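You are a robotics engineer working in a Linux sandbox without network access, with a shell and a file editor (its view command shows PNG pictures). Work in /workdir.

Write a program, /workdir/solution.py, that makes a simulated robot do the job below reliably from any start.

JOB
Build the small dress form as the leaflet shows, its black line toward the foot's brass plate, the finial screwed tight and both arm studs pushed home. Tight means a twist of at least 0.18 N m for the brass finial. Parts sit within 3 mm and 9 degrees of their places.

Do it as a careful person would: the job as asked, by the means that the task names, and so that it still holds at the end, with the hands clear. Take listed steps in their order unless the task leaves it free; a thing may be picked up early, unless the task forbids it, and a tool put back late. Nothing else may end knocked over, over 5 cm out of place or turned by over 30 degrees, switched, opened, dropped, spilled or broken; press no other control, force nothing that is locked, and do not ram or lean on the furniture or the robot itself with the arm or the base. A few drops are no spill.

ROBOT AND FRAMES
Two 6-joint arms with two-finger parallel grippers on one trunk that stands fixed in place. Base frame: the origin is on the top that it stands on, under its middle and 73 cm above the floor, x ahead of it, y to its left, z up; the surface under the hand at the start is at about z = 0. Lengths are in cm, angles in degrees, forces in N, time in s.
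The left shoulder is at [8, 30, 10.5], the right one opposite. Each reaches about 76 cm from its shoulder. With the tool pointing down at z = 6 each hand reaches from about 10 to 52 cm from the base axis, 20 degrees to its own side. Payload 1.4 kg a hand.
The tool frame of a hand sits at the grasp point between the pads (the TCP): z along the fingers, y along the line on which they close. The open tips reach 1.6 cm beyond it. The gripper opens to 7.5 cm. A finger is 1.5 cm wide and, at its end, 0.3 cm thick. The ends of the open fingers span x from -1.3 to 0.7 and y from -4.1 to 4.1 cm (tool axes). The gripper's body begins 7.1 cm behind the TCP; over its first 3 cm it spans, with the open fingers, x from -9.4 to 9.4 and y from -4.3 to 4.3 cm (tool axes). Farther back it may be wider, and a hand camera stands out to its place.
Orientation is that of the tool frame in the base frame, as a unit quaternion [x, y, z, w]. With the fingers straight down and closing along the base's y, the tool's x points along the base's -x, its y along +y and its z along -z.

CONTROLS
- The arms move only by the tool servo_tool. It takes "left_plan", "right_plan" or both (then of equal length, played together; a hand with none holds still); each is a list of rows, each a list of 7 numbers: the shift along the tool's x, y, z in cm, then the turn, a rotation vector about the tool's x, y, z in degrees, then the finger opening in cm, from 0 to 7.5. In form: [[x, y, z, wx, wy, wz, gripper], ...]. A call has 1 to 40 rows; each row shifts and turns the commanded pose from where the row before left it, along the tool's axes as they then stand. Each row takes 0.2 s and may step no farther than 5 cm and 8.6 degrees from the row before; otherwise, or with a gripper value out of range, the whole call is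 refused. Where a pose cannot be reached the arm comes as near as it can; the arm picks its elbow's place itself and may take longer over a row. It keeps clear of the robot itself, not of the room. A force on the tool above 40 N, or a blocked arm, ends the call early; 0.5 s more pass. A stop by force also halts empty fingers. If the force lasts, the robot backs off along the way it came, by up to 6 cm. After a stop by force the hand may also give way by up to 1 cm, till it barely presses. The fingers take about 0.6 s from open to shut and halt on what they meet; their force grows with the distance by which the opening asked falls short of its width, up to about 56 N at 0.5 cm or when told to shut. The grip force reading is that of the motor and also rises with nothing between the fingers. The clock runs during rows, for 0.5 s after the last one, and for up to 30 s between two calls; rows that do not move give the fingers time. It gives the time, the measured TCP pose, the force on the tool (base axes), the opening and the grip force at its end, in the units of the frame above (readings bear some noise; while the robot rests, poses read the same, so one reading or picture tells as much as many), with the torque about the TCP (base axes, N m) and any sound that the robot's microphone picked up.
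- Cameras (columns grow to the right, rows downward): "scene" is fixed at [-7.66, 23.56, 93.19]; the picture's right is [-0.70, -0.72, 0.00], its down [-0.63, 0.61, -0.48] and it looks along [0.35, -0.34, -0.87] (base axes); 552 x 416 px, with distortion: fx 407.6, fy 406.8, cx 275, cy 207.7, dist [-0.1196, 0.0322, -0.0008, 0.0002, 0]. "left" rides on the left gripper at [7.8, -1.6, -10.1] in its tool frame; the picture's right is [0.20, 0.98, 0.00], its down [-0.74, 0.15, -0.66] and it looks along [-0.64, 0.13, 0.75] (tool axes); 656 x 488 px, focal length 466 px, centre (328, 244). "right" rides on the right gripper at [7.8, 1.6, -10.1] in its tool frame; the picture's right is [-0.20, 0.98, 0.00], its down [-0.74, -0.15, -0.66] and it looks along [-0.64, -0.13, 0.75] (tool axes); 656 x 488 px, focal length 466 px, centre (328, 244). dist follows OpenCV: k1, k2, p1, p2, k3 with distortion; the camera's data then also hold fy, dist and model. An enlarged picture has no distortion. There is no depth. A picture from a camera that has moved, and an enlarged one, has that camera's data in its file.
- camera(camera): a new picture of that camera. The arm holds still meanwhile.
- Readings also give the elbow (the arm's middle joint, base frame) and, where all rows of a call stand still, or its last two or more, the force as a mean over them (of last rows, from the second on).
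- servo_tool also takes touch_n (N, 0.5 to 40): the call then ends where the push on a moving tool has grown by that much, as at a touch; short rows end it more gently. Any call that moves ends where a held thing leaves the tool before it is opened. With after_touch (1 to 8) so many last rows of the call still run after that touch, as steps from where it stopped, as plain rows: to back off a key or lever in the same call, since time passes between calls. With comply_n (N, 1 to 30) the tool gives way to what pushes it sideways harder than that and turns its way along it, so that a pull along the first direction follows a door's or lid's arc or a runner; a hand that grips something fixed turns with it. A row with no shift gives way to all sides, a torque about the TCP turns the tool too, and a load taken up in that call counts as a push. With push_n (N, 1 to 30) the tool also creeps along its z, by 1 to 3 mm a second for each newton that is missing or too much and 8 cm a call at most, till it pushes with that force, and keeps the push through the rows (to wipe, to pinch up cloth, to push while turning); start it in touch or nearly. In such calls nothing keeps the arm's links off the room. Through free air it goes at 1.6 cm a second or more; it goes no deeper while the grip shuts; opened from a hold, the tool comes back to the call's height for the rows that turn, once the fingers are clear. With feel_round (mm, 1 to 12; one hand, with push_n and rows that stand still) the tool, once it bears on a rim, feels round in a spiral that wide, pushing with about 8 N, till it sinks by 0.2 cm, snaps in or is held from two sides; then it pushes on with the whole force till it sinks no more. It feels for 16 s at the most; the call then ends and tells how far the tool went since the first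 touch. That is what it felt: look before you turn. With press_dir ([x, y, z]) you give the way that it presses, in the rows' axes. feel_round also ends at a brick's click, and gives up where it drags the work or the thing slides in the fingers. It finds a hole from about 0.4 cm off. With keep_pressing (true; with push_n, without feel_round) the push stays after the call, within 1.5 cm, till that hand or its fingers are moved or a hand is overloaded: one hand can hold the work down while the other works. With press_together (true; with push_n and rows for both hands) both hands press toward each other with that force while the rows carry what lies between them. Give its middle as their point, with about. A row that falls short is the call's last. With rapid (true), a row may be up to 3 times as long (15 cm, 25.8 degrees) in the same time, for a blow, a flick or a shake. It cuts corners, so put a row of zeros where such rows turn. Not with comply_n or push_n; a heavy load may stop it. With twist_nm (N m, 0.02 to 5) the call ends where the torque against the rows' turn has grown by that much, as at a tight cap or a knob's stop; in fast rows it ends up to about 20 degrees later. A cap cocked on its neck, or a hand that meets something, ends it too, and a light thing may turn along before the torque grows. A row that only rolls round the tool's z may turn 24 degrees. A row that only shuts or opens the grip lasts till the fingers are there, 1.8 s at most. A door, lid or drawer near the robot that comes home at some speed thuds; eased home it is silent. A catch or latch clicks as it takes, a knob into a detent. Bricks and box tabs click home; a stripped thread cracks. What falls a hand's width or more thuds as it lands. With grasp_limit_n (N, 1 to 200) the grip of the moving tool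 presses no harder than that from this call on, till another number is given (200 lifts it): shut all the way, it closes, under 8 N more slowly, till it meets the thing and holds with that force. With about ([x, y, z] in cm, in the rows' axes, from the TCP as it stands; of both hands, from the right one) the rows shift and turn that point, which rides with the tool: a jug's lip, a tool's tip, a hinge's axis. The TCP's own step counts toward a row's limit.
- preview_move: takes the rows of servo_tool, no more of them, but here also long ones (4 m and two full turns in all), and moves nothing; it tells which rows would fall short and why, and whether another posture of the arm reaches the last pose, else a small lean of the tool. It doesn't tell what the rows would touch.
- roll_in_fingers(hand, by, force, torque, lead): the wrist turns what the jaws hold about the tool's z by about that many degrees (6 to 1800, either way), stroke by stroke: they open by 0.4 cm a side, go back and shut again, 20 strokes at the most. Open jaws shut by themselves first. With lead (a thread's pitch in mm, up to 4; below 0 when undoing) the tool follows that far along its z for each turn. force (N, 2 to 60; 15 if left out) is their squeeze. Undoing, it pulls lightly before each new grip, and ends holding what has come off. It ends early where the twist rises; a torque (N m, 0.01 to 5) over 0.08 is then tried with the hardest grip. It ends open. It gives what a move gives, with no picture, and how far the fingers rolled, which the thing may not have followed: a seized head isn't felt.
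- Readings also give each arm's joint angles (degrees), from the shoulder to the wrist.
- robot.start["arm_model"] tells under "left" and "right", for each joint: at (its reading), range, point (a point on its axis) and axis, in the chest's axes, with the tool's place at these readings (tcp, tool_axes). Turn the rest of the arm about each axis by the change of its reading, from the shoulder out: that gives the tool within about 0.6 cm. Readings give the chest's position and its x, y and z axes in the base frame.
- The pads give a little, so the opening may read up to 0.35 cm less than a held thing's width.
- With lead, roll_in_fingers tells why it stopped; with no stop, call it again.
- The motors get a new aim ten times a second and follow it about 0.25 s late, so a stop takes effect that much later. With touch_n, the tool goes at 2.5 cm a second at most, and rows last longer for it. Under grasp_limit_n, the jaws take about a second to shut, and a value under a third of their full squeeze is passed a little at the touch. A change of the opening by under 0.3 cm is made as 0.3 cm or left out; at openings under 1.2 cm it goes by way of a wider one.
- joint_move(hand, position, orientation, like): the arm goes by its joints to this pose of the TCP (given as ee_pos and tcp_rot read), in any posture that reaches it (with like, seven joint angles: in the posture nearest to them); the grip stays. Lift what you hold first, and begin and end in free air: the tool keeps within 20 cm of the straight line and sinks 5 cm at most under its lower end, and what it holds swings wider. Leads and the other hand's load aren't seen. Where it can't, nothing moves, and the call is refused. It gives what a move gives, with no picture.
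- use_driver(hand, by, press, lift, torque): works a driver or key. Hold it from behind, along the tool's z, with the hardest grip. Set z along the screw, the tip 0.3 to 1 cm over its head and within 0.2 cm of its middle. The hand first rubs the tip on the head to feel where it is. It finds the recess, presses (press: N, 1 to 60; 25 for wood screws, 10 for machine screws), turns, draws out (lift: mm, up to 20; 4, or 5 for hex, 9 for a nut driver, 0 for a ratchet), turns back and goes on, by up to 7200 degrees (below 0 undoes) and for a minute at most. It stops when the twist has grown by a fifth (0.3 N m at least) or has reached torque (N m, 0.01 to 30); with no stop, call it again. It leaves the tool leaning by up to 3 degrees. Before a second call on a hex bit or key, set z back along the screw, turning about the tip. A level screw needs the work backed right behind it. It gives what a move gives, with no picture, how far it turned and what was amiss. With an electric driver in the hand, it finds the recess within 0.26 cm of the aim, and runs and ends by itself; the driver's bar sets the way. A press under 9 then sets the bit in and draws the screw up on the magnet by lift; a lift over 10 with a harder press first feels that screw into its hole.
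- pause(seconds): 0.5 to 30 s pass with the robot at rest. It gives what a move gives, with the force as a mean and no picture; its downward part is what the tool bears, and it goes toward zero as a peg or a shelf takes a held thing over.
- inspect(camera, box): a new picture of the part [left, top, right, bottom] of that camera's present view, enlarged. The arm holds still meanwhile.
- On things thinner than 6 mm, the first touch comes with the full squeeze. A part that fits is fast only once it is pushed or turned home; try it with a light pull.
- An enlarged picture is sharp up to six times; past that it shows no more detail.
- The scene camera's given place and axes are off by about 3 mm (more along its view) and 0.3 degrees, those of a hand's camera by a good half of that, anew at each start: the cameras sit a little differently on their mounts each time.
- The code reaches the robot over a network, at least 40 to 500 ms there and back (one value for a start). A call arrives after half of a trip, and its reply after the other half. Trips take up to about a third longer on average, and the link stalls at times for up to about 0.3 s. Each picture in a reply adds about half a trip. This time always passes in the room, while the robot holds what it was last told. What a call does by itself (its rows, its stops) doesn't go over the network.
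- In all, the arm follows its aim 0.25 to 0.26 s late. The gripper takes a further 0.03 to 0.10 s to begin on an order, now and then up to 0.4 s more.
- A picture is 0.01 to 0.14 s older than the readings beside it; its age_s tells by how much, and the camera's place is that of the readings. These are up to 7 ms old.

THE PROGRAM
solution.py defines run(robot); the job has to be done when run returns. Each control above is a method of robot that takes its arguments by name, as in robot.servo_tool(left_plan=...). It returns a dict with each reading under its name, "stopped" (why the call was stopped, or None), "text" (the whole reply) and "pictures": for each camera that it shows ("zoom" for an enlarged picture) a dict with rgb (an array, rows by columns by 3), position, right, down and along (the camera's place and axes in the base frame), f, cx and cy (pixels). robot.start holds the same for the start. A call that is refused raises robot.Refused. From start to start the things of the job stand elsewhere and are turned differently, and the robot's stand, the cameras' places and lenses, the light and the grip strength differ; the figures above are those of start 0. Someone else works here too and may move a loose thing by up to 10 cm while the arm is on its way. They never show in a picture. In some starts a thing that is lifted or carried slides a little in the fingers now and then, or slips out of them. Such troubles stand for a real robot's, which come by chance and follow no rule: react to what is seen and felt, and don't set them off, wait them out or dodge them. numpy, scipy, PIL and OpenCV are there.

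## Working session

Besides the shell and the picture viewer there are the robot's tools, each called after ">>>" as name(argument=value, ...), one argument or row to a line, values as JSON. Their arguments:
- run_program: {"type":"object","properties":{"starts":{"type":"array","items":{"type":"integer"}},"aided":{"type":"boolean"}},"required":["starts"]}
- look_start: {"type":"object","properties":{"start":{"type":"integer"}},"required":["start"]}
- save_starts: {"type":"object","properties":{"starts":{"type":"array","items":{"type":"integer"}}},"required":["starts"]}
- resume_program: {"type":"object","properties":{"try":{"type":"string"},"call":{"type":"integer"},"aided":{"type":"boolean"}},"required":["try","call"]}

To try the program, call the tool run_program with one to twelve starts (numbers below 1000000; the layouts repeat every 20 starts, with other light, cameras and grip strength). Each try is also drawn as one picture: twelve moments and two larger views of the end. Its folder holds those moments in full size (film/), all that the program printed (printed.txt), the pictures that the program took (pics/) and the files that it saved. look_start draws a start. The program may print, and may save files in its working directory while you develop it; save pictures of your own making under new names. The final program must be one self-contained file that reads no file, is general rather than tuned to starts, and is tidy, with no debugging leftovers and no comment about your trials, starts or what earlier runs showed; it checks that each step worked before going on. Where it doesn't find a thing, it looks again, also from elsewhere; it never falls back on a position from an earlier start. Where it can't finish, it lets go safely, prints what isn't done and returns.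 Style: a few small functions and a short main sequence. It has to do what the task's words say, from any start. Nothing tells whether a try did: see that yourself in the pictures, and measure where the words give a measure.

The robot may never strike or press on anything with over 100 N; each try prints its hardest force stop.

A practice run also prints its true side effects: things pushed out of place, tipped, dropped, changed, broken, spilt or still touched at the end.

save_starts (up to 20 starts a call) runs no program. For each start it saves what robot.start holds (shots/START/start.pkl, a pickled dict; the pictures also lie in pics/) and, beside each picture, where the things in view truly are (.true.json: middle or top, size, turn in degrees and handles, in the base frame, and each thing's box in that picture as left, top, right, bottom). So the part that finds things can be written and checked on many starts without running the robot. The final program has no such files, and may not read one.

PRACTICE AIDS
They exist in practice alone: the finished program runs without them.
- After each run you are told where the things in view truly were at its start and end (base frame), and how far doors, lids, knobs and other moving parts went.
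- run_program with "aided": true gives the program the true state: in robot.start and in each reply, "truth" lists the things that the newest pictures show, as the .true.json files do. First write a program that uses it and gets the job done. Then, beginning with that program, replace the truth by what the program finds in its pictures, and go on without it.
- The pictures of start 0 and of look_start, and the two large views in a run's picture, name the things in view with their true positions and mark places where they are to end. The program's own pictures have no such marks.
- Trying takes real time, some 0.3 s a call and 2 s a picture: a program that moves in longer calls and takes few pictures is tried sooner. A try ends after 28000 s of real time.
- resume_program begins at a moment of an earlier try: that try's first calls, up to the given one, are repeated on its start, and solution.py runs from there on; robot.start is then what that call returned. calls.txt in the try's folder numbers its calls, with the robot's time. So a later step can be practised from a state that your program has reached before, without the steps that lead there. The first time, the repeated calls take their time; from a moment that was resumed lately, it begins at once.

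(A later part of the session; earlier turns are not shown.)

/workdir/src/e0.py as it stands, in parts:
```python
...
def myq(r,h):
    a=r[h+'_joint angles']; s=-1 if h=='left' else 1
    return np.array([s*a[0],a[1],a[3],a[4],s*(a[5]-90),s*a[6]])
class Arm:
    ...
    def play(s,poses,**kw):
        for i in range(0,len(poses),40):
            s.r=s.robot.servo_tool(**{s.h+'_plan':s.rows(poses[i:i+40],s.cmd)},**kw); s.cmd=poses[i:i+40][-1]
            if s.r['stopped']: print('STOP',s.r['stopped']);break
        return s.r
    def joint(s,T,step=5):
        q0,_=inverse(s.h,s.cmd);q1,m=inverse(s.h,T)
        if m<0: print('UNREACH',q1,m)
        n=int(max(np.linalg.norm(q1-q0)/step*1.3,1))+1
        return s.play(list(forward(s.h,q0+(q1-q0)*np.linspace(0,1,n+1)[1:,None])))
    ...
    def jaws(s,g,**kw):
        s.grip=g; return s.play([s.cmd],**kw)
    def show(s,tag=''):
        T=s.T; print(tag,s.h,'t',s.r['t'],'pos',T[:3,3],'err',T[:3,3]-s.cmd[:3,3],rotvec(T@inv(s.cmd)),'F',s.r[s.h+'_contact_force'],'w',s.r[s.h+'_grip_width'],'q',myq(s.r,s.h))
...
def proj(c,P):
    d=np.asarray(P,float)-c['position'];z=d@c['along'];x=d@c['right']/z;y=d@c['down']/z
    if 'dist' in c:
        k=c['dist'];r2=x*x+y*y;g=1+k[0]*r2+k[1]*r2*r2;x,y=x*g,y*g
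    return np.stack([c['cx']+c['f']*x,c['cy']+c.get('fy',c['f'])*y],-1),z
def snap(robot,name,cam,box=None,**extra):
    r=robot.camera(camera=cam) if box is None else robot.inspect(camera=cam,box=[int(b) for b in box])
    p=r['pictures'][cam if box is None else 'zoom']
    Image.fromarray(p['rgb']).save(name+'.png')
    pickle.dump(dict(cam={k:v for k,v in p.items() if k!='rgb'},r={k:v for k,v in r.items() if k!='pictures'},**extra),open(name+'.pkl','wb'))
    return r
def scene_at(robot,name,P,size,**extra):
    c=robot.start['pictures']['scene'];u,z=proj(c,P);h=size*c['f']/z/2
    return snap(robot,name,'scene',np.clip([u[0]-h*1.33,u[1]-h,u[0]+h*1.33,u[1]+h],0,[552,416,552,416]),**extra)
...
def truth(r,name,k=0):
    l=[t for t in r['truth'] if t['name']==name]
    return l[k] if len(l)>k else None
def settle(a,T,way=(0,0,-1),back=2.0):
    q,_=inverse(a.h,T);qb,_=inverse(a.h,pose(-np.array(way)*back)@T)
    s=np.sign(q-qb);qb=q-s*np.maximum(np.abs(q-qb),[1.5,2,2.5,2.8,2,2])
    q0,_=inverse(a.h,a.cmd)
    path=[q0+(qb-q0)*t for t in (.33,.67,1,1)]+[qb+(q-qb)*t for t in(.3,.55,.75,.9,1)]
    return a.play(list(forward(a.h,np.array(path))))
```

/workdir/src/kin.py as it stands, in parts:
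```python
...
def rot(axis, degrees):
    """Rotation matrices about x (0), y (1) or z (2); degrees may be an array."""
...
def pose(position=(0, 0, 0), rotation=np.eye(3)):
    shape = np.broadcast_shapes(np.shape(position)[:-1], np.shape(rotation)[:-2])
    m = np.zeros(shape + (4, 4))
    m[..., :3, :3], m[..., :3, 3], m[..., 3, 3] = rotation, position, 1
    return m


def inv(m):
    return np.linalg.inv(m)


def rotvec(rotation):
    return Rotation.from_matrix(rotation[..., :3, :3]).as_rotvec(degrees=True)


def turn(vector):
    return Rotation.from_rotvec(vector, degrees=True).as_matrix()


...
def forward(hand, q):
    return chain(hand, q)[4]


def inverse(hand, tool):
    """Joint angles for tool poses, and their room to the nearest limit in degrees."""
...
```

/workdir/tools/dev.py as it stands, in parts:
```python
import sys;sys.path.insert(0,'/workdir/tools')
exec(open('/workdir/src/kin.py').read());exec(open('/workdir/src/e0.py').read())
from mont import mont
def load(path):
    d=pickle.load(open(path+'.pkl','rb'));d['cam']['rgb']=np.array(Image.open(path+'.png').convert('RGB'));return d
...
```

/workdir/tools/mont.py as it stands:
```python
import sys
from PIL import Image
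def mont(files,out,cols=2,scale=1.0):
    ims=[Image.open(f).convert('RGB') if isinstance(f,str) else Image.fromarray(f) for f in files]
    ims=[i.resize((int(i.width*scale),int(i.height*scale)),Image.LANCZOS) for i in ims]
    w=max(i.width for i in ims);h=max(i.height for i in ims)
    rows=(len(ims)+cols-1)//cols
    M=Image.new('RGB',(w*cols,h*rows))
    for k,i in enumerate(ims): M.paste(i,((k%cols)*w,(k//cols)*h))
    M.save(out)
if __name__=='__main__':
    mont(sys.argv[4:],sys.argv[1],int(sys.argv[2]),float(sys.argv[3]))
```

>>> resume_program(
  try="runs/006_start5",
  call=32,
  aided=true,
)

```text
start 5: the program crashed; ended at 145 s after 32 calls; force stops 0; side effects: fm column is still touched; picture: runs/008_start5/film.png
truly, at the start (base frame, cm): black foot middle [24.7, 0.1, 1.7], turned 162.0 degrees; column middle [36.3, -17.1, 13.5], turned -80.0 degrees; turned stem middle [29.0, -31.7, 1.9], turned -159.0 degrees; hem plate middle [32.5, 20.7, 0.4], turned 53.0 degrees; hip section middle [47.5, 38.6, 1.8], turned -56.0 degrees; waist section middle [43.4, -29.4, 1.6], turned -1.0 degrees; rib section middle [16.2, 14.5, 1.0], turned 43.0 degrees; bust section middle [44.4, 25.3, 1.3], turned -170.0 degrees; shoulder section middle [23.8, 35.7, 1.7], turned 167.0 degrees; neck section middle [10.3, -0.6, 0.9], turned 43.0 degrees; neck plate middle [25.9, -41.4, 0.4], turned 64.0 degrees; arm stud middle [29.2, -16.4, 4.0], turned 99.0 degrees; brass finial middle [39.6, -39.4, 1.4], turned 172.0 degrees; parts holder middle [33.3, -17.6, 2.5], turned -80.0 degrees; dress form leaflet middle [63.1, 1.9, 13.3], turned -93.0 degrees
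truly, at the end (base frame, cm): black foot middle [30.3, 0.5, 1.7], turned 179.0 degrees; column middle [30.3, 0.4, 16.8], turned -1.0 degrees; turned stem middle [29.0, -31.7, 1.9], turned -159.0 degrees; hem plate middle [32.5, 20.7, 0.4], turned 53.0 degrees; hip section middle [47.5, 38.6, 1.8], turned -56.0 degrees; waist section middle [43.4, -29.4, 1.6], turned -1.0 degrees; rib section middle [16.2, 14.5, 1.0], turned 43.0 degrees; bust section middle [44.4, 25.3, 1.3], turned -170.0 degrees; shoulder section middle [23.8, 35.7, 1.7], turned 167.0 degrees; neck section middle [10.3, -0.6, 0.9], turned 43.0 degrees; neck plate middle [25.9, -41.4, 0.4], turned 64.0 degrees; brass finial middle [39.6, -39.4, 1.4], turned 172.0 degrees; parts holder middle [32.8, -17.7, 2.5], turned -81.0 degrees; dress form leaflet middle [63.1, 1.9, 13.3], turned -93.0 degrees
[ 0.54 -0.07  0.25 -0.81  0.02 -1.02] [ 36.3   4.2  66.1  64.3 -43.1 -33.9]
[ 0.53 -0.06  0.35 -0.92  0.05 -0.9 ] [ 36.4   4.4  65.6  64.7 -43.1 -33.9]
[ 0.5  -0.04  0.29 -0.78  0.05 -0.9 ] [ 36.4   4.2  66.   64.4 -43.2 -33.9]
[ 0.49 -0.04  0.29 -0.67 -0.06 -0.87] [ 36.4   4.1  66.2  64.2 -43.2 -33.9]
[ 0.41 -0.09  0.16 -0.74  0.01 -0.83] [ 36.4   3.8  66.8  64.  -43.2 -34. ]
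[ 0.07 -0.12  0.48 -0.2  -0.19 -0.48] [0.17 0.01 0.33] [ 0.21 -0.    0.32]
[ 0.08 -0.04  0.42 -0.31 -0.08 -0.51] [0.22 0.01 0.4 ] [0.36 0.04 0.38]
[ 0.23 -0.03  0.57  0.02 -0.47 -0.65] [0.31 0.02 0.27] [0.32 0.07 0.34]
[ 0.2  -0.08  0.31 -0.2  -0.27 -0.34] [0.27 0.04 0.35] [ 0.29 -0.02  0.33]
[ 0.14 -0.17  0.35 -0.38 -0.23 -0.41] [0.3  0.01 0.42] [ 0.3  -0.03  0.39]
[29.9, 0.5, 17.4] -2.0 3 [ 0.38  0.13  0.22 -0.51  0.11 -0.72]
[30.2, 0.4, 16.8] -1.0 3 [ 0.31  0.11  0.33 -0.69  0.4  -1.01]
[30.4, 0.5, 16.5] -1.0 3 [ 0.44  0.06  0.23 -0.69  0.66 -0.83]
[30.3, 0.4, 16.8] -1.0 3 [ 0.36  0.04  0.35 -0.62  0.41 -0.61]
Traceback (most recent call last):
  File "solution.py", line 172, in run
    scene_at(robot,'s0',[30.3,.5,4],10)
    ~~~~~~~~^^^^^^^^^^^^^^^^^^^^^^^^^^^
  File "solution.py", line 130, in scene_at
    c=robot.start['pictures']['scene'];u,z=proj(c,P);h=size*c['f']/z/2
      ~~~~~~~~~~~~~~~~~~~~~~~^^^^^^^^^
KeyError: 'scene'
```

```bash
cd /workdir; python3 - <<'E'
s=open('src/e0.py').read()
s=s.replace("c=robot.start['pictures']['scene'];u,z=proj(c,P)","if 'scene' not in robot.start['pictures']: robot.start['pictures']['scene']=robot.camera(camera='scene')['pictures']['scene']\n    c=robot.start['pictures']['scene'];u,z=proj(c,P)")
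s+='''
def extra(r): return {k:v for k,v in r.items() if not(k.startswith(('left','right','chest')) or k in('text','truth','pictures'))},[l for l in r['text'].split('\\n') if not l.startswith(('left_','right_','chest','t:','left joints','right joints'))]
def tr(r,n,k=0):
    t=truth(r,n,k); return t and (t['centre'],t['yaw'],t['tilt'])
'''
open('src/e0.py','w').write(s)
E
cat > src/x5.py <<'E'
def run(robot):
    R=Arm(robot,'right');R.grip=0
    print(extra(robot.preview_move(right_plan=[[0,0,0,0,0,0,0]])))
    H=pose([8.04,0.44,2.91], turn([-0.05,0.45,2.32])@rot(1,-110)@rot(2,-90))
    R.cmd=pose(R.T[:3,3]-[.36,.04,.35],turn([.62,-.41,.61])@R.T[:3,:3])
    T=R.cmd
    for i in range(3):
        settle(R,T);c=truth(R.r,'column');print(tr(R.r,'column'))
        now=pose(c['centre'],(R.T@H)[:3,:3])
        T=pose([30.3,.5,3.4+12.65+.6],rot(2,-1))@inv(now)@T
    scene_at(robot,'s0',[30.3,.5,4],10)
    r=R.play([R.cmd]*3,push_n=8,feel_round=8,press_dir=list(-R.cmd[2,:3]));print(extra(r));R.show();print(tr(R.r,'column'))
    scene_at(robot,'s1',[30.3,.5,4],10)
    R.play([R.cmd]*3);R.show();print(tr(R.r,'column'))
E
cat src/kin.py src/e0.py src/x5.py > solution.py; tail -1 runs/008_start5/calls.txt
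```

```text
64 145.2 s servo_tool
```

>>> resume_program(
  try="runs/008_start5",
  call=64,
  aided=true,
)

```text
start 5: the program ran to its end; ended at 176 s after 9 calls; force stops 0; side effects: fm column is still touched; picture: runs/009_start5/film.png
truly, at the start (base frame, cm): black foot middle [24.7, 0.1, 1.7], turned 162.0 degrees; column middle [36.3, -17.1, 13.5], turned -80.0 degrees; turned stem middle [29.0, -31.7, 1.9], turned -159.0 degrees; hem plate middle [32.5, 20.7, 0.4], turned 53.0 degrees; hip section middle [47.5, 38.6, 1.8], turned -56.0 degrees; waist section middle [43.4, -29.4, 1.6], turned -1.0 degrees; rib section middle [16.2, 14.5, 1.0], turned 43.0 degrees; bust section middle [44.4, 25.3, 1.3], turned -170.0 degrees; shoulder section middle [23.8, 35.7, 1.7], turned 167.0 degrees; neck section middle [10.3, -0.6, 0.9], turned 43.0 degrees; neck plate middle [25.9, -41.4, 0.4], turned 64.0 degrees; arm stud middle [29.2, -16.4, 4.0], turned 99.0 degrees; brass finial middle [39.6, -39.4, 1.4], turned 172.0 degrees; parts holder middle [33.3, -17.6, 2.5], turned -80.0 degrees; dress form leaflet middle [63.1, 1.9, 13.3], turned -93.0 degrees
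truly, at the end (base frame, cm): black foot middle [30.3, 0.5, 1.7], turned 179.0 degrees; column middle [29.9, 0.9, 15.9], turned 3.0 degrees; turned stem middle [29.0, -31.7, 1.9], turned -159.0 degrees; hem plate middle [32.5, 20.7, 0.4], turned 53.0 degrees; hip section middle [47.5, 38.6, 1.8], turned -56.0 degrees; waist section middle [43.4, -29.4, 1.6], turned -1.0 degrees; rib section middle [16.2, 14.5, 1.0], turned 43.0 degrees; bust section middle [44.4, 25.3, 1.3], turned -170.0 degrees; shoulder section middle [23.8, 35.7, 1.7], turned 167.0 degrees; neck section middle [10.3, -0.6, 0.9], turned 43.0 degrees; neck plate middle [25.9, -41.4, 0.4], turned 64.0 degrees; arm stud middle [29.4, -20.1, 4.0], turned 96.0 degrees; brass finial middle [39.6, -39.4, 1.4], turned 172.0 degrees; parts holder middle [32.8, -17.7, 2.5], turned -81.0 degrees; dress form leaflet middle [63.1, 1.9, 13.3], turned -93.0 degrees
({'stopped': None, 'every row is in reach': ''}, ['every row is in reach'])
([30.4, 0.4, 16.8], -1.0, 3)
([30.3, 0.4, 16.6], -1.0, 1)
([30.2, 0.5, 16.7], -2.0, 1)
({'stopped': None, 't': 173.4, 'the right tool went since the first touch': [-0.44, 0.38, -0.2]}, ['the right tool went since the first touch: [-0.44, 0.38, -0.2]'])
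 right t 173.4 pos [30.04  1.11 24.4 ] err [-0.18  0.4  -0.74] [ 6.79 -2.24  3.73] F [-2.0, -2.7, 9.3] w 1.33 q [ 33.2 -11.1 117.7   6.7 -56.8 -25.1]
([29.9, 0.9, 15.9], 3.0, 3)
 right t 175.4 pos [30.03  1.11 24.4 ] err [-0.19  0.4  -0.74] [ 6.73 -2.28  3.79] F [-2.9, -2.4, 10.6] w 1.33 q [ 33.2 -11.1 117.7   6.6 -56.8 -25.1]
([29.9, 0.9, 15.9], 3.0, 3)
```

```bash
cd /workdir/runs/009_start5; python3 ../../tools/mont.py ../../v/m1.png 3 0.9 s0.png s1.png film/$(ls film | tail -1); cat calls.txt | tail -9
```

```text
65 145.5 s preview_move
66 148.1 s servo_tool
67 150.7 s servo_tool
68 153.3 s servo_tool
69 153.6 s camera
70 154.1 s inspect
71 173.4 s servo_tool
72 173.7 s inspect
73 175.4 s servo_tool
```

View /workdir/v/m1.png

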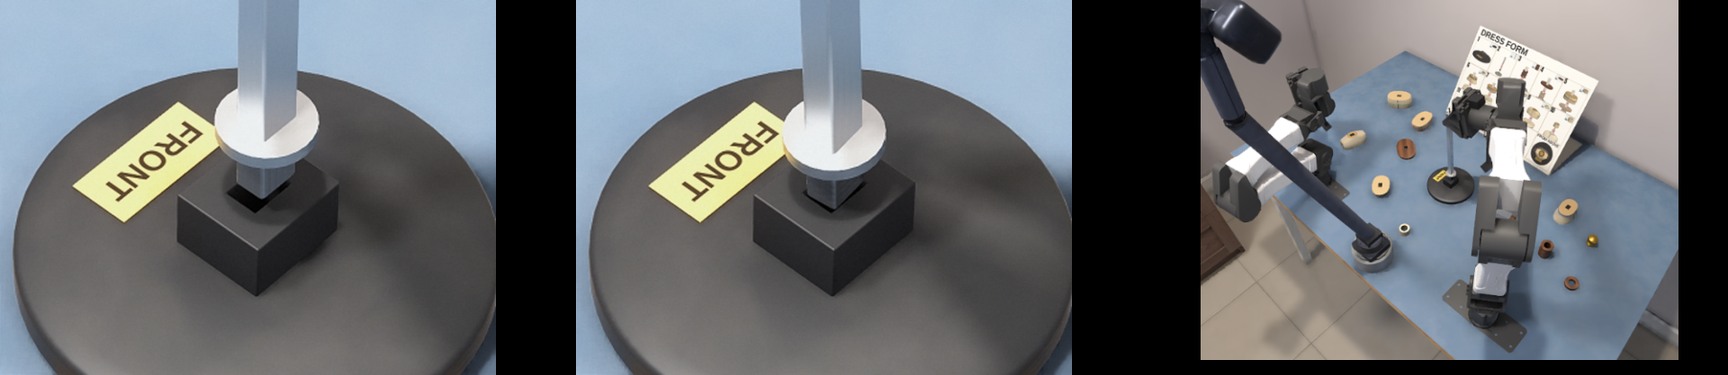

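```bash
cd /workdir; cat >> src/kin.py <<'E'


def jacobian(hand, q, point=None):
    """Motion of a point on the tool (m) and the tool's turn (rad) for each radian of each joint."""
    tool, moved = forward(hand, q), forward(hand, q + 0.01 * np.eye(6))
    point = np.r_[tool[:3, 3] if point is None else point, 1]
    step = moved @ inv(tool)
    return np.c_[(step @ point - point)[:, :3] / 100, np.radians(rotvec(step))].T / np.radians(0.01)
E
python3 - <<'E'
exec(open('tools/dev.py').read())
D=pickle.load(open('runs/006_start5/D.pkl','rb'));h='right'
Q=np.array([myq(d['r'],h) for d in D]);Qc=np.array([inverse(h,d['cmd'])[0] for d in D])
tau=np.array([jacobian(h,q).T@np.r_[d['r']['right_contact_force'],d['r']['right_moment']] for q,d in zip(Q,D)])
from scipy.optimize import least_squares
def res(x):
    Qc=np.array([inverse(h,pose(x[:3],turn(x[3:6]))@d['cmd'])[0] for d in D])
    return ((Q-Qc)-np.degrees(tau/x[6:12])-x[12:18]).ravel()
s=least_squares(res,np.r_[np.zeros(6),80,80,80,10,10,10,np.zeros(6)],loss='soft_l1',f_scale=.3);print(s.x,s.fun.reshape(-1,6).std(0))
print(np.c_[s.fun.reshape(-1,6),tau,Q-Qc][:90:4])
E
```

```text
[   3.61    0.45   -0.68    0.13    0.41   -7.17  731.19 4767.79  226.53 7802.37   94.8    28.15    6.9     0.56   -1.33    1.97    0.13   -0.05] [0.37 0.54 0.73 0.88 0.77 0.47]
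[[ 0.1  -0.64 -0.04  0.89  0.48 -0.69  0.63 -0.34 -0.41 -0.11 -0.19  0.03 -0.49 -0.14  0.66  1.16  0.1  -0.57]
 [-0.16  0.52 -0.    0.15  0.74  0.13  0.16  0.7   1.02  0.54  0.12 -0.01 -0.88  0.04  2.39  0.25  0.48 -0.14]
 [ 0.12  0.01 -0.11  0.57  0.16  0.31  0.55 -0.34 -0.9  -0.51 -0.19  0.08 -0.73 -0.23  0.75  1.21 -0.54  0.63]
 [ 0.71  0.35 -0.16  0.43  0.05 -0.11  0.29 -0.14 -1.27 -1.05 -0.18  0.   -0.24 -0.08  1.09  0.76 -0.7  -0.22]
 [-0.29  0.36 -0.9   1.13 -0.66 -0.13 -0.14  0.46 -0.03 -0.08 -0.22 -0.03 -0.93  0.67 -0.3   2.22 -1.12  0.45]
 [-0.31  1.13 -1.26 -0.18 -0.6  -0.35  0.65 -0.15 -1.99 -1.99 -0.18  0.15 -0.9   0.77  0.4  -0.54 -0.96 -0.31]
 [ 0.61  0.06 -0.23 -0.68  0.51  0.35  0.11  1.16  2.57  1.82 -0.05  0.14  0.16 -0.29  2.43 -0.67  0.52  0.39]
 [-0.32 -0.   -0.    0.91 -0.86 -0.24 -0.15  0.39 -0.13 -0.18 -0.02 -0.09 -0.94  0.31  0.93  1.17 -1.06 -0.64]
 [ 0.16  0.49 -0.4  -0.01  0.79  0.35 -1.32  0.07 -1.14 -0.66  0.51 -0.09 -0.48  1.05  0.17  0.51  0.95 -0.23]
 [-0.41 -0.08  0.49  0.56  0.17 -0.33 -0.85 -0.21 -0.97 -0.6   0.42 -0.11 -1.25 -0.    1.32  1.01  0.03 -0.61]
 [-0.62 -0.83  0.91 -1.19 -1.03 -0.53 -0.07  0.62  0.94  0.56 -0.01 -0.08 -1.14 -1.    3.09 -1.38 -1.11 -0.89]
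 [-0.3  -0.53  0.27 -0.55 -1.37 -0.58 -0.92  0.84  1.75  1.07  0.1  -0.26 -1.   -0.64  2.43 -0.73 -1.53 -1.4 ]
 [ 0.49 -0.4   1.51  0.08 -0.21  0.22  0.55 -0.22 -1.28 -0.81 -0.34  0.13 -0.2  -0.17  2.09  0.58 -0.76  0.51]
 [-0.28 -0.68 -0.32 -0.49 -1.02  0.44 -0.99  1.77  3.32  2.06  0.23  0.03 -1.   -0.72  2.11 -0.47 -1.21  0.47]
 [ 0.15 -0.35 -0.29 -1.05 -1.21 -0.47 -0.68  0.57  1.08  0.64 -0.01 -0.09 -0.46 -0.68  2.13 -1.5  -1.27 -1.05]
 [ 0.13 -0.66  0.11 -0.86 -0.9   0.18 -1.31  1.4   1.99  1.32 -0.02 -0.16 -0.62 -2.03  4.79 -2.27 -1.19 -0.45]
 [-0.15 -0.16  0.3   0.38  0.28  1.02 -0.07  0.15 -0.33 -0.17  0.13  0.01 -0.55  0.43  0.74  1.22  0.4   0.52]
 [ 0.43  0.27 -0.91 -0.32 -0.57  0.25 -1.27  1.32  2.1   1.39 -0.06 -0.14 -0.52 -1.59  3.71 -1.35 -1.19 -0.14]
 [-0.44 -0.39  0.12 -0.94  0.94  0.03  0.42  0.74  1.78  1.12  0.24  0.13 -1.16 -0.64  2.35 -0.61  0.73 -0.12]
 [ 0.3  -0.34  0.39 -0.59  0.34 -0.36  0.05  0.94  1.34  0.87 -0.05 -0.09 -0.33 -1.13  3.74 -1.31  0.04 -0.75]
 [ 0.02  0.12  0.17  0.03 -0.46  0.19 -0.32  0.32 -0.84 -0.34  0.72 -0.08 -0.36  0.85  0.53  0.7  -0.01 -0.45]
 [-0.51 -0.64  1.53 -2.12 -1.45 -0.44 -0.09  0.2   0.14  0.02 -0.12 -0.01 -1.16 -1.13  3.33 -2.22 -1.95 -0.6 ]
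 [ 0.28 -1.04  0.07  0.71  0.56  0.38  0.22  0.39  0.93  0.67 -0.05  0.12 -0.18 -0.82  1.61  0.87  0.49  0.44]]
```

```bash
cd /workdir
cat >> src/e0.py <<'E'
KP=np.array([80,80,80,10,10,10.])
class Soft(Arm):
    def __init__(s,robot,h,grip=None,sync=True):
        super().__init__(robot,h);s.bias=np.zeros(6)
        if grip is not None: s.grip=grip
        if sync:
            T=s.T
            try: s.r=robot.joint_move(hand=h,position=list(T[:3,3]),orientation=list(Rotation.from_matrix(T[:3,:3]).as_quat()))
            except robot.Refused as e: print('refused',e)
        s.aim=s.cmd;s.F=np.zeros(6)
    def q(s): return inverse(s.h,s.T)[0]
    def command(s,T,F):
        q,m=inverse(s.h,T)
        if m<0: print('UNREACH',q)
        return forward(s.h,q+s.bias+np.degrees(jacobian(s.h,q).T@F/KP))
    def plan(s,way):
        P=[]
        for T,F,n in way:
            F=np.r_[F,np.zeros(6)][:6];d=inv(s.aim)@T;w=rotvec(d)
            n=max(n,int(np.linalg.norm(d[:3,3])/3)+1,int(np.linalg.norm(w)/6)+1)
            P+=[s.command(s.aim@pose(d[:3,3]*t,turn(w*t)),s.F+(F-s.F)*t) for t in np.linspace(0,1,n+1)[1:]]
            s.aim,s.F=T,F
        return P
    def go(s,*way,**kw): return s.play(s.plan(way),**kw)
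    def far(s,T):
        s.joint(s.command(T,np.zeros(6)),step=7);s.aim=T;s.F=np.zeros(6)
    def farq(s,q): s.far(forward(s.h,np.array(q,float)))
    def err(s): return np.r_[s.T[:3,3]-s.aim[:3,3],rotvec(s.T@inv(s.aim))]
    def trim(s,T,back=(0,0,2),n=2):
        for i in range(n):
            s.go((pose(back)@T,0,2),(pose(back)@T,0,1),(T,0,5))
            if i<n-1: s.bias+=inverse(s.h,T)[0]-s.q()
E
cat > src/x6.py <<'E'
def run(robot):
    R=Soft(robot,'right',6);print('sync',R.err())
    c=dict(centre=[36.3,-17.1],yaw=-80)
    E=pose([0,.3,0],rot(2,2.3))
    hd=c['yaw']+90;P=np.array([*c['centre'][:2],13.5]);d=rot(2,hd)[:,0]
    G=tool(P,hd,68)@inv(E)
    R.far(pose(-5*d+[0,0,8])@G);R.trim(pose(-4*d)@G);R.go((G,0,5));print(R.err())
    R.jaws(0);snap(robot,'c','right');snap(robot,'a','scene')
    R.go((pose([0,0,5])@G,[0,0,2.5],10));R.go((pose([0,0,9])@G,0,3))
    T=tool([30.3,.5,18],90,68)@inv(E);R.go((pose([0,0,4])@T,0,15));R.trim(T);snap(robot,'a','scene');R.play([R.cmd])
    c=truth(R.r,'column');print(c,R.err())
    H=inv(R.T)@pose(c['centre'],R.T[:3,:3]@E[:3,:3]@rot(1,-112)@rot(2,-90))@pose([0,0,-12.65])
    M=pose([30.3,.5,3.4],rot(2,-1))
    def at(p,lean=0): return M@pose(p,turn(np.array([-6,4.5,0])*lean))@inv(H)
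    def sh(tag): print(tag,(inv(M)@R.T@H)[:3,3],rotvec(inv(M)@R.T@H),tr(R.r,'column'),tr(R.r,'black foot'),R.r['right_contact_force'],extra(R.r)[1])
    R.trim(at([-.35,-.3,.7],1));sh('hover')
    R.go((at([-.35,-.3,0],1),[0,0,-2],6));sh('down')
    R.go((at([.2,.2,-.2],1),[1.5,1.5,-2],10));sh('sweep')
    R.go((at([.2,.2,-.5],1),[2.5,2.5,-2],5));sh('sweep')
    scene_at(robot,'s0',[30.3,.5,4],10)
    R.go((at([0,0,-1],0),[1,1,-2],10));sh('up')
    R.go((at([0,0,-2.2],0),[0,0,-2],10));sh('in')
    R.go((at([0,0,-2.2],0),[0,0,-5],10));sh('in')
    R.go((at([0,0,-2.2],0),[0,0,-10],10));sh('in')
    scene_at(robot,'s1',[30.3,.5,4],10)
    R.go((at([0,0,-2.2],0),[0,0,-2],5));sh('in')
    R.jaws(5);sh('open')
E
cat src/kin.py src/e0.py src/x6.py > solution.py
```

```text
(no output)
```

>>> resume_program(
  try="runs/005_start5",
  call=20,
  aided=true,
)

```text
start 5: the program ran to its end; ended at 113 s after 29 calls; force stops 0; side effects: none; picture: runs/010_start5/film.png
truly, at the start (base frame, cm): black foot middle [24.7, 0.1, 1.7], turned 162.0 degrees; column middle [36.3, -17.1, 13.5], turned -80.0 degrees; turned stem middle [29.0, -31.7, 1.9], turned -159.0 degrees; hem plate middle [32.5, 20.7, 0.4], turned 53.0 degrees; hip section middle [47.5, 38.6, 1.8], turned -56.0 degrees; waist section middle [43.4, -29.4, 1.6], turned -1.0 degrees; rib section middle [16.2, 14.5, 1.0], turned 43.0 degrees; bust section middle [44.4, 25.3, 1.3], turned -170.0 degrees; shoulder section middle [23.8, 35.7, 1.7], turned 167.0 degrees; neck section middle [10.3, -0.6, 0.9], turned 43.0 degrees; neck plate middle [25.9, -41.4, 0.4], turned 64.0 degrees; arm stud middle [29.2, -16.4, 4.0], turned 99.0 degrees; brass finial middle [39.6, -39.4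, 1.4], turned 172.0 degrees; parts holder middle [33.3, -17.6, 2.5], turned -80.0 degrees; dress form leaflet middle [63.1, 1.9, 13.3], turned -93.0 degrees
truly, at the end (base frame, cm): black foot middle [30.3, 0.5, 1.7], turned 179.0 degrees; column middle [29.8, 1.8, 15.3], turned -1.0 degrees; turned stem middle [29.0, -31.7, 1.9], turned -159.0 degrees; hem plate middle [32.5, 20.7, 0.4], turned 53.0 degrees; hip section middle [47.5, 38.6, 1.8], turned -56.0 degrees; waist section middle [43.4, -29.4, 1.6], turned -1.0 degrees; rib section middle [16.2, 14.5, 1.0], turned 43.0 degrees; bust section middle [44.4, 25.3, 1.3], turned -170.0 degrees; shoulder section middle [23.8, 35.7, 1.7], turned 167.0 degrees; neck section middle [10.3, -0.6, 0.9], turned 43.0 degrees; neck plate middle [25.9, -41.4, 0.4], turned 64.0 degrees; brass finial middle [39.6, -39.4, 1.4], turned 172.0 degrees; parts holder middle [33.3, -17.9, 2.5], turned -81.0 degrees; dress form leaflet middle [63.1, 1.9, 13.3], turned -93.0 degrees
sync [ 0.    0.05  0.   -0.    0.09  0.17]
[-0.22 -0.24 -1.02 -0.35  0.62  0.1 ]
{'name': 'column', 'centre': [30.5, 0.3, 18.4], 'size': [2.8, 2.8, 25.3], 'yaw': 0.0, 'tilt': 0, 'foot_top_z': [5.8, 31.1]} [ 0.13 -0.01 -0.19  0.21 -0.01  0.14]
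hover [-0.46 -0.41  0.3 ] [-6.37  4.75 -0.1 ] ([30.9, 1.5, 16.2], -1.0, 8) ([30.3, 0.5, 1.7], 179.0, 0) [1.3, -0.1, 1.4] []
down [-0.6  -0.36  0.  ] [-6.32  4.98 -0.44] ([30.9, 1.5, 16.0], -2.0, 9) ([30.3, 0.5, 1.7], 179.0, 0) [3.7, -1.0, 6.8] []
sweep [-0.34  0.08 -0.1 ] [-5.75  5.35 -0.38] ([31.2, 1.9, 15.9], -2.0, 10) ([30.3, 0.5, 1.7], 179.0, 0) [-4.7, -3.5, 3.2] []
sweep [ 0.15  0.34 -0.12] [-5.55  4.54 -0.63] ([31.5, 2.1, 15.9], -2.0, 10) ([30.3, 0.5, 1.7], 179.0, 0) [-2.6, -3.3, 3.9] []
up [ 0.24  0.86 -0.19] [ 1.52 -0.85  0.28] ([30.2, 1.2, 16.0], -1.0, 4) ([30.3, 0.5, 1.7], 179.0, 0) [1.5, 1.0, 5.6] []
in [ 0.21  1.2  -0.24] [ 3.03 -1.57  0.69] ([30.0, 1.2, 16.0], 0.0, 4) ([30.3, 0.5, 1.7], 179.0, 0) [0.3, -0.3, 8.9] []
in [ 0.17  1.27 -0.32] [ 3.32 -1.59  0.88] ([30.0, 1.2, 16.0], 0.0, 4) ([30.3, 0.5, 1.7], 179.0, 0) [-0.8, -1.5, 10.8] []
in [-0.02  1.26 -0.5 ] [ 3.2  -1.21  1.03] ([30.0, 1.3, 16.0], 0.0, 4) ([30.3, 0.5, 1.7], 179.0, 0) [-1.8, -1.1, 14.1] []
in [ 0.22  1.47 -0.32] [ 3.48 -1.93  1.24] ([30.0, 1.4, 15.9], 0.0, 5) ([30.3, 0.5, 1.7], 179.0, 0) [-1.5, -0.3, 6.1] []
open [-0.5  -0.01 -2.55] [-0.06  0.56 -0.43] ([29.8, 1.8, 15.3], -1.0, 6) ([30.3, 0.5, 1.7], 179.0, 0) [-0.8, 0.1, 1.2] []
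```

```bash
cd /workdir/runs/010_start5; python3 ../../tools/mont.py ../../v/m1.png 3 0.9 s0.png s1.png c.png; cat calls.txt | tail -14 | tr '\n' ';'
```

```text
36 87.8 s servo_tool;37 90.2 s servo_tool;38 92.2 s servo_tool;39 95.0 s servo_tool;40 96.8 s servo_tool;41 97.1 s camera;42 97.5 s inspect;43 100.6 s servo_tool;44 103.4 s servo_tool;45 106.2 s servo_tool;46 109.0 s servo_tool;47 109.3 s inspect;48 111.4 s servo_tool;49 112.8 s servo_tool;
```

View /workdir/v/m1.png

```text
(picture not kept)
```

```bash
cd /workdir; cat > src/x6.py <<'E'
def run(robot):
    R=Soft(robot,'right',6)
    c=dict(centre=[36.3,-17.1],yaw=-80)
    E=pose([0,.3,0],rot(2,2.3));TH=65
    hd=c['yaw']+90;P=np.array([*c['centre'][:2],8.5]);d=rot(2,hd)[:,0]
    G=tool(P,hd,TH)@inv(E)
    R.far(pose(-3*d+[0,0,12])@G);R.trim(pose(-3*d)@G);R.go((G,0,5));R.trim(G,back=(0,0,1.5));print(R.err())
    R.jaws(0)
    R.go((pose([0,0,5])@G,[0,0,2.5],10));R.go((pose([0,0,9])@G,0,3))
    T=tool([30.3,.5,14],90,TH)@inv(E);R.go((pose([0,0,4])@T,0,15));R.trim(T);snap(robot,'a','scene');R.play([R.cmd])
    c=truth(R.r,'column');print(c,R.err())
    H=inv(R.T)@pose(c['centre'],R.T[:3,:3]@E[:3,:3]@rot(1,TH-180)@rot(2,-90))@pose([0,0,-12.65])
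    M=pose([30.3,.5,3.4],rot(2,-1))
    def at(p,lean=0): return M@pose(p,turn(np.array([8,7,0])*lean))@inv(H)
    def sh(tag): print(tag,(inv(M)@R.T@H)[:3,3],rotvec(inv(M)@R.T@H).round(0),np.array(tr(R.r,'column')[0])-(R.T@H@[0,0,12.65,1])[:3],extra(R.r)[1])
    s=np.array([1,-1,1])
    for k,(fz,fl) in enumerate([(0,1.5),(1,2),(1,3),(0,2.5)]):
        R.trim(at(s*[-.25,-.25,.5],1));sh('hover')
        R.go((at(s*[-.25,-.25,-.25],1),[0,0,-fz],6));sh('down')
        R.go((at(s*[.1,.1,-.4],1),s*[fl,fl,-fz],10));sh('sweep')
        R.go((at(s*[.1,.1,-.6],.7),s*[fl,fl,-2],6));sh('press')
        R.go((at([0,0,-1],0),s*[fl/2,fl/2,-2],10));sh('up')
        R.go((at([0,0,-2],0),[0,0,-2],10));sh('in')
        if k<3: R.go((at([0,0,1.5],0),0,10))
    R.go((at([0,0,-2],0),[0,0,-8],10));sh('in')
    R.go((at([0,0,-2],0),[0,0,-2],5))
    R.jaws(5);sh('open');print(tr(R.r,'column'))
E
cat src/kin.py src/e0.py src/x6.py > solution.py
```

```text
(no output)
```

>>> resume_program(
  try="runs/005_start5",
  call=20,
  aided=true,
)

```text
start 5: the program ran to its end; ended at 173 s after 49 calls; force stops 0; side effects: fm column is still touched; picture: runs/011_start5/film.png
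truly, at the start (base frame, cm): black foot middle [24.7, 0.1, 1.7], turned 162.0 degrees; column middle [36.3, -17.1, 13.5], turned -80.0 degrees; turned stem middle [29.0, -31.7, 1.9], turned -159.0 degrees; hem plate middle [32.5, 20.7, 0.4], turned 53.0 degrees; hip section middle [47.5, 38.6, 1.8], turned -56.0 degrees; waist section middle [43.4, -29.4, 1.6], turned -1.0 degrees; rib section middle [16.2, 14.5, 1.0], turned 43.0 degrees; bust section middle [44.4, 25.3, 1.3], turned -170.0 degrees; shoulder section middle [23.8, 35.7, 1.7], turned 167.0 degrees; neck section middle [10.3, -0.6, 0.9], turned 43.0 degrees; neck plate middle [25.9, -41.4, 0.4], turned 64.0 degrees; arm stud middle [29.2, -16.4, 4.0], turned 99.0 degrees; brass finial middle [39.6, -39.4, 1.4], turned 172.0 degrees; parts holder middle [33.3, -17.6, 2.5], turned -80.0 degrees; dress form leaflet middle [63.1, 1.9, 13.3], turned -93.0 degrees
truly, at the end (base frame, cm): black foot middle [30.2, 0.5, 1.7], turned 179.0 degrees; column middle [30.3, -0.8, 15.9], turned -1.0 degrees; turned stem middle [29.0, -31.7, 1.9], turned -159.0 degrees; hem plate middle [32.5, 20.7, 0.4], turned 53.0 degrees; hip section middle [47.5, 38.6, 1.8], turned -56.0 degrees; waist section middle [43.4, -29.4, 1.6], turned -1.0 degrees; rib section middle [16.2, 14.5, 1.0], turned 43.0 degrees; bust section middle [44.4, 25.3, 1.3], turned -170.0 degrees; shoulder section middle [23.8, 35.7, 1.7], turned 167.0 degrees; neck section middle [10.3, -0.6, 0.9], turned 43.0 degrees; neck plate middle [25.9, -41.4, 0.4], turned 64.0 degrees; brass finial middle [39.6, -39.4, 1.4], turned 172.0 degrees; dress form leaflet middle [63.1, 1.9, 13.3], turned -93.0 degrees
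[-0.18 -0.1   0.07 -0.   -0.12  0.22]
{'name': 'column', 'centre': [30.3, 0.5, 18.7], 'size': [2.8, 2.8, 25.3], 'yaw': 0.0, 'tilt': 1, 'foot_top_z': [6.0, 31.4]} [-0.02  0.01 -0.13  0.04 -0.    0.2 ]
hover [-0.27  0.37  0.46] [8. 7. 0.] [0.02 0.06 0.11] []
down [-0.3   0.36 -0.06] [8. 7. 0.] [-0.04  0.01  0.05] []
sweep [ 0.09  0.11 -0.17] [9. 7. 0.] [-0.03  0.05  0.16] []
press [ 0.11  0.03 -0.48] [7. 5. 1.] [-0.06  0.03  0.18] []
up [ 0.02  0.07 -1.47] [1. 1. 1.] [-0.05 -0.02  0.02] []
in [-0.14  0.17 -1.96] [1. 0. 0.] [ 0.06 -0.12  0.11] []
hover [-0.23  0.45  0.57] [8. 7. 0.] [ 0.11 -0.22  0.1 ] []
down [-0.41  0.33 -0.09] [8. 7. 0.] [-0.01 -0.16  0.09] []
sweep [ 0.11  0.05 -0.2 ] [9. 7. 0.] [-0.07 -0.09  0.19] []
press [ 0.07  0.07 -0.23] [8. 6. 1.] [-0.02 -0.1   0.15] []
up [-0.08  0.19 -0.15] [3. 1. 0.] [ 0.11 -0.22  0.12] []
in [-0.06  0.48 -0.21] [3. 0. 1.] [ 0.07 -0.07  0.17] []
hover [-0.31  0.26  0.52] [8. 7. 0.] [0.04 0.01 0.15] []
down [-0.45  0.17 -0.1 ] [ 8.  7. -0.] [0.05 0.05 0.09] []
sweep [ 0.02  0.01 -0.23] [ 8.  7. -0.] [-0.11  0.07  0.21] []
press [ 0.16 -0.14 -0.69] [ 7.  6. -0.] [-0.15 -0.06  0.19] []
up [ 0.08 -0.19 -1.7 ] [ 0.  1. -1.] [-0.04 -0.1   0.05] []
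in [-0.17  0.   -1.95] [ 0.  1. -0.] [ 0.14 -0.27  0.1 ] []
hover [-0.28  0.3   0.57] [ 8.  7. -0.] [-0.01 -0.18  0.1 ] []
down [-0.21  0.28 -0.07] [ 8.  7. -0.] [ 0.01 -0.15  0.04] []
sweep [ 0.3  -0.12 -0.1 ] [ 9.  7. -0.] [-0.11 -0.11  0.18] []
press [ 0.24 -0.09 -0.16] [7. 5. 0.] [-0.11 -0.19  0.17] []
up [ 0.02  0.14 -0.17] [2. 1. 0.] [ 0.1  -0.24  0.13] []
in [-0.03  0.43 -0.2 ] [3. 0. 0.] [ 0.17 -0.13  0.16] []
in [-0.1   0.54 -0.34] [ 3. -0.  1.] [0.2  0.   0.31] []
open [-0.21 -0.07 -2.09] [1. 1. 0.] [-0.06 -1.1   1.95] []
([30.3, -0.8, 15.9], -1.0, 7)
```

```bash
cd /workdir; sed -n 54,60p runs/011_start5/calls.txt | tr '\n' ';'; cat > src/x7.py <<'E'
def run(robot):
    R=Soft(robot,'right',0)
    E=pose([0,.3,0],rot(2,2.3));TH=44
    R.jaws(5);R.go((pose([0,-5,4])@R.aim,0,5),(pose([0,-5,25])@R.aim,0,5))
    R.farq([-40,-40,120,20,0,0]);r=snap(robot,'a','scene');print(tr(r,'column'),tr(r,'black foot'))
    G=tool([43.4,-29.4,2.1],-1,TH)@inv(E);R.grip=7.5
    R.far(pose([0,0,12])@G);R.trim(pose([0,0,1])@G,n=3);R.go((G,0,4));print(R.err(),R.r['right_contact_force']);snap(robot,'g','right')
    R.jaws(0);R.go((pose([0,0,10])@G,0,10));print(R.r['right_grip_width'],tr(R.r,'waist section'));snap(robot,'g2','right')
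    R.go((pose([0,0,31])@G,0,10))
    T=tool([30.3,.5,30],-1,TH)@inv(E);R.far(pose([0,0,3])@T);R.trim(T,n=3);snap(robot,'h','right');R.play([R.cmd])
    c=truth(R.r,'waist section');print(c,R.err(),truth(R.r,'column'))
    H=inv(R.T)@pose(c['centre'],R.T[:3,:3]@E[:3,:3]@rot(1,TH-180))@pose([0,0,-1.6])
    M0=pose([30.3,.5,25.4],rot(2,-1));rng=np.random.default_rng(0)
    def at(p,lean=0,w=(0,0,0)): return M@pose(p,turn(np.array([-5,4,0])*lean+w))@inv(H)
    def sh(tag):
        x=inv(M0)@R.T@H;print('  ',tag,x[:3,3],rotvec(x).round(0),tr(R.r,'column'),extra(R.r)[1]);return x[2,3]
    for k in range(8):
        o=[*rng.uniform(-.15,.15,2),0];M=M0@pose(o,rot(2,rng.uniform(-1.5,1.5)));print(k,np.array(o))
        R.trim(at([0,0,1.7],0))
        if k%2==0:
            R.go((at([0,0,.7],0),0,3),(at([.15,.1,0],1),[0,0,-1],6));sh('down')
            R.go((at([-.3,-.3,-.2],1),[-2,-2,-1],10));sh('sweep')
            R.go((at([-.1,-.1,-.6],.3),[-1,-1,-2],6),(at([0,0,-1.5]),[0,0,-1],8));z=sh('in')
        else:
            R.go((at([0,0,.7],0),0,3),(at([0,0,0],.4),[0,0,-1],6));sh('down')
            for A0 in (.5,1.5):
                R.go(*[(at([0,0,-.3],.4),[(A0+i/36)*np.cos(i*.7),(A0+i/36)*np.sin(i*.7),-1],1) for i in range(36)]);z=sh('spiral')
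                if z<-.5: break
            R.go((at([0,0,-1.5]),[0,0,-1],8));z=sh('in')
        if k<2: snap(robot,f'i{k}','right')
        R.go((at([0,0,2.5],0),0,10))
E
cat src/kin.py src/e0.py src/x7.py > solution.py
```

```text
54 136.2 s servo_tool;55 139.0 s servo_tool;56 141.0 s servo_tool;57 143.8 s servo_tool;58 146.7 s servo_tool;59 149.5 s servo_tool;60 152.0 s servo_tool;
```

>>> resume_program(
  try="runs/011_start5",
  call=57,
  aided=true,
)

```text
start 5: the program crashed; ended at 182 s after 18 calls; force stops 0; side effects: fm waist is still touched; picture: runs/012_start5/film.png
truly, at the start (base frame, cm): black foot middle [24.7, 0.1, 1.7], turned 162.0 degrees; column middle [36.3, -17.1, 13.5], turned -80.0 degrees; turned stem middle [29.0, -31.7, 1.9], turned -159.0 degrees; hem plate middle [32.5, 20.7, 0.4], turned 53.0 degrees; hip section middle [47.5, 38.6, 1.8], turned -56.0 degrees; waist section middle [43.4, -29.4, 1.6], turned -1.0 degrees; rib section middle [16.2, 14.5, 1.0], turned 43.0 degrees; bust section middle [44.4, 25.3, 1.3], turned -170.0 degrees; shoulder section middle [23.8, 35.7, 1.7], turned 167.0 degrees; neck section middle [10.3, -0.6, 0.9], turned 43.0 degrees; neck plate middle [25.9, -41.4, 0.4], turned 64.0 degrees; arm stud middle [29.2, -16.4, 4.0], turned 99.0 degrees; brass finial middle [39.6, -39.4, 1.4], turned 172.0 degrees; parts holder middle [33.3, -17.6, 2.5], turned -80.0 degrees; dress form leaflet middle [63.1, 1.9, 13.3], turned -93.0 degrees
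truly, at the end (base frame, cm): black foot middle [30.2, 0.5, 1.7], turned 179.0 degrees; column middle [30.3, 0.5, 14.1], turned -1.0 degrees; turned stem middle [29.0, -31.7, 1.9], turned -159.0 degrees; hem plate middle [32.5, 20.7, 0.4], turned 53.0 degrees; hip section middle [47.5, 38.6, 1.8], turned -56.0 degrees; waist section middle [40.6, -13.1, 29.2], turned -3.0 degrees; rib section middle [16.2, 14.5, 1.0], turned 43.0 degrees; bust section middle [44.4, 25.3, 1.3], turned -170.0 degrees; shoulder section middle [23.8, 35.7, 1.7], turned 167.0 degrees; neck section middle [10.3, -0.6, 0.9], turned 43.0 degrees; neck plate middle [25.9, -41.4, 0.4], turned 64.0 degrees; brass finial middle [39.6, -39.4, 1.4], turned 172.0 degrees; parts holder middle [33.1, -18.0, 2.5], turned -82.0 degrees; dress form leaflet middle [63.1, 1.9, 13.3], turned -93.0 degrees
([30.3, 0.5, 14.1], -1.0, 0) ([30.2, 0.5, 1.7], 179.0, 0)
[ 0.08  0.06  0.02  0.06 -0.06  0.09] [-0.6, -1.0, 2.4]
4.91 ([43.1, -29.6, 10.0], -2.0, 2)
UNREACH [ 62.46  33.64  13.76 109.26  38.42  52.92]
UNREACH [ 62.78  34.22  13.96 108.87  39.02  53.  ] -20.869220971687966
UNREACH [ 62.46  33.94  13.76 108.96  38.42  52.92]
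UNREACH [ 62.46  34.25  13.76 108.65  38.42  52.92]
UNREACH [ 62.46  34.25  13.76 108.65  38.42  52.92]
UNREACH [ 62.46  34.5   13.76 108.4   38.42  52.92]
UNREACH [ 62.46  34.75  13.76 108.15  38.42  52.92]
UNREACH [ 62.46  30.    23.99 102.66  38.42  52.92]
UNREACH [62.46 27.21 30.24 99.21 38.42 52.92]
UNREACH [62.46 25.29 34.7  96.67 38.42 52.92]
UNREACH [ 62.46  32.62  18.36 105.67  38.42  52.92]
UNREACH [ 62.46  34.25  13.76 108.65  38.42  52.92]
UNREACH [ 62.46  34.25  13.76 108.65  38.42  52.92]
UNREACH [ 62.46  34.5   13.76 108.4   38.42  52.92]
UNREACH [ 62.46  34.75  13.76 108.15  38.42  52.92]
UNREACH [ 62.46  30.    23.99 102.66  38.42  52.92]
UNREACH [62.46 27.21 30.24 99.21 38.42 52.92]
UNREACH [62.46 25.29 34.7  96.67 38.42 52.92]
Traceback (most recent call last):
  File "solution.py", line 209, in run
    T=tool([30.3,.5,30],-1,TH)@inv(E);R.far(pose([0,0,3])@T);R.trim(T,n=3);snap(robot,'h','right');R.play([R.cmd])
                                                             ~~~~~~^^^^^^^
  File "solution.py", line 198, in trim
    s.go((pose(back)@T,0,2),(pose(back)@T,0,1),(T,0,5))
    ~~~~^^^^^^^^^^^^^^^^^^^^^^^^^^^^^^^^^^^^^^^^^^^^^^^
  File "solution.py", line 191, in go
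    def go(s,*way,**kw): return s.play(s.plan(way),**kw)
                                ~~~~~~^^^^^^^^^^^^^^^^^^
  File "solution.py", line 109, in play
    s.r=s.robot.servo_tool(**{s.h+'_plan':s.rows(poses[i:i+40],s.cmd)},**kw); s.cmd=poses[i:i+40][-1]
        ~~~~~~~~~~~~~~~~~~^^^^^^^^^^^^^^^^^^^^^^^^^^^^^^^^^^^^^^^^^^^^^^^^^^
Refused: row 1 steps farther than a row can; nothing moved
```

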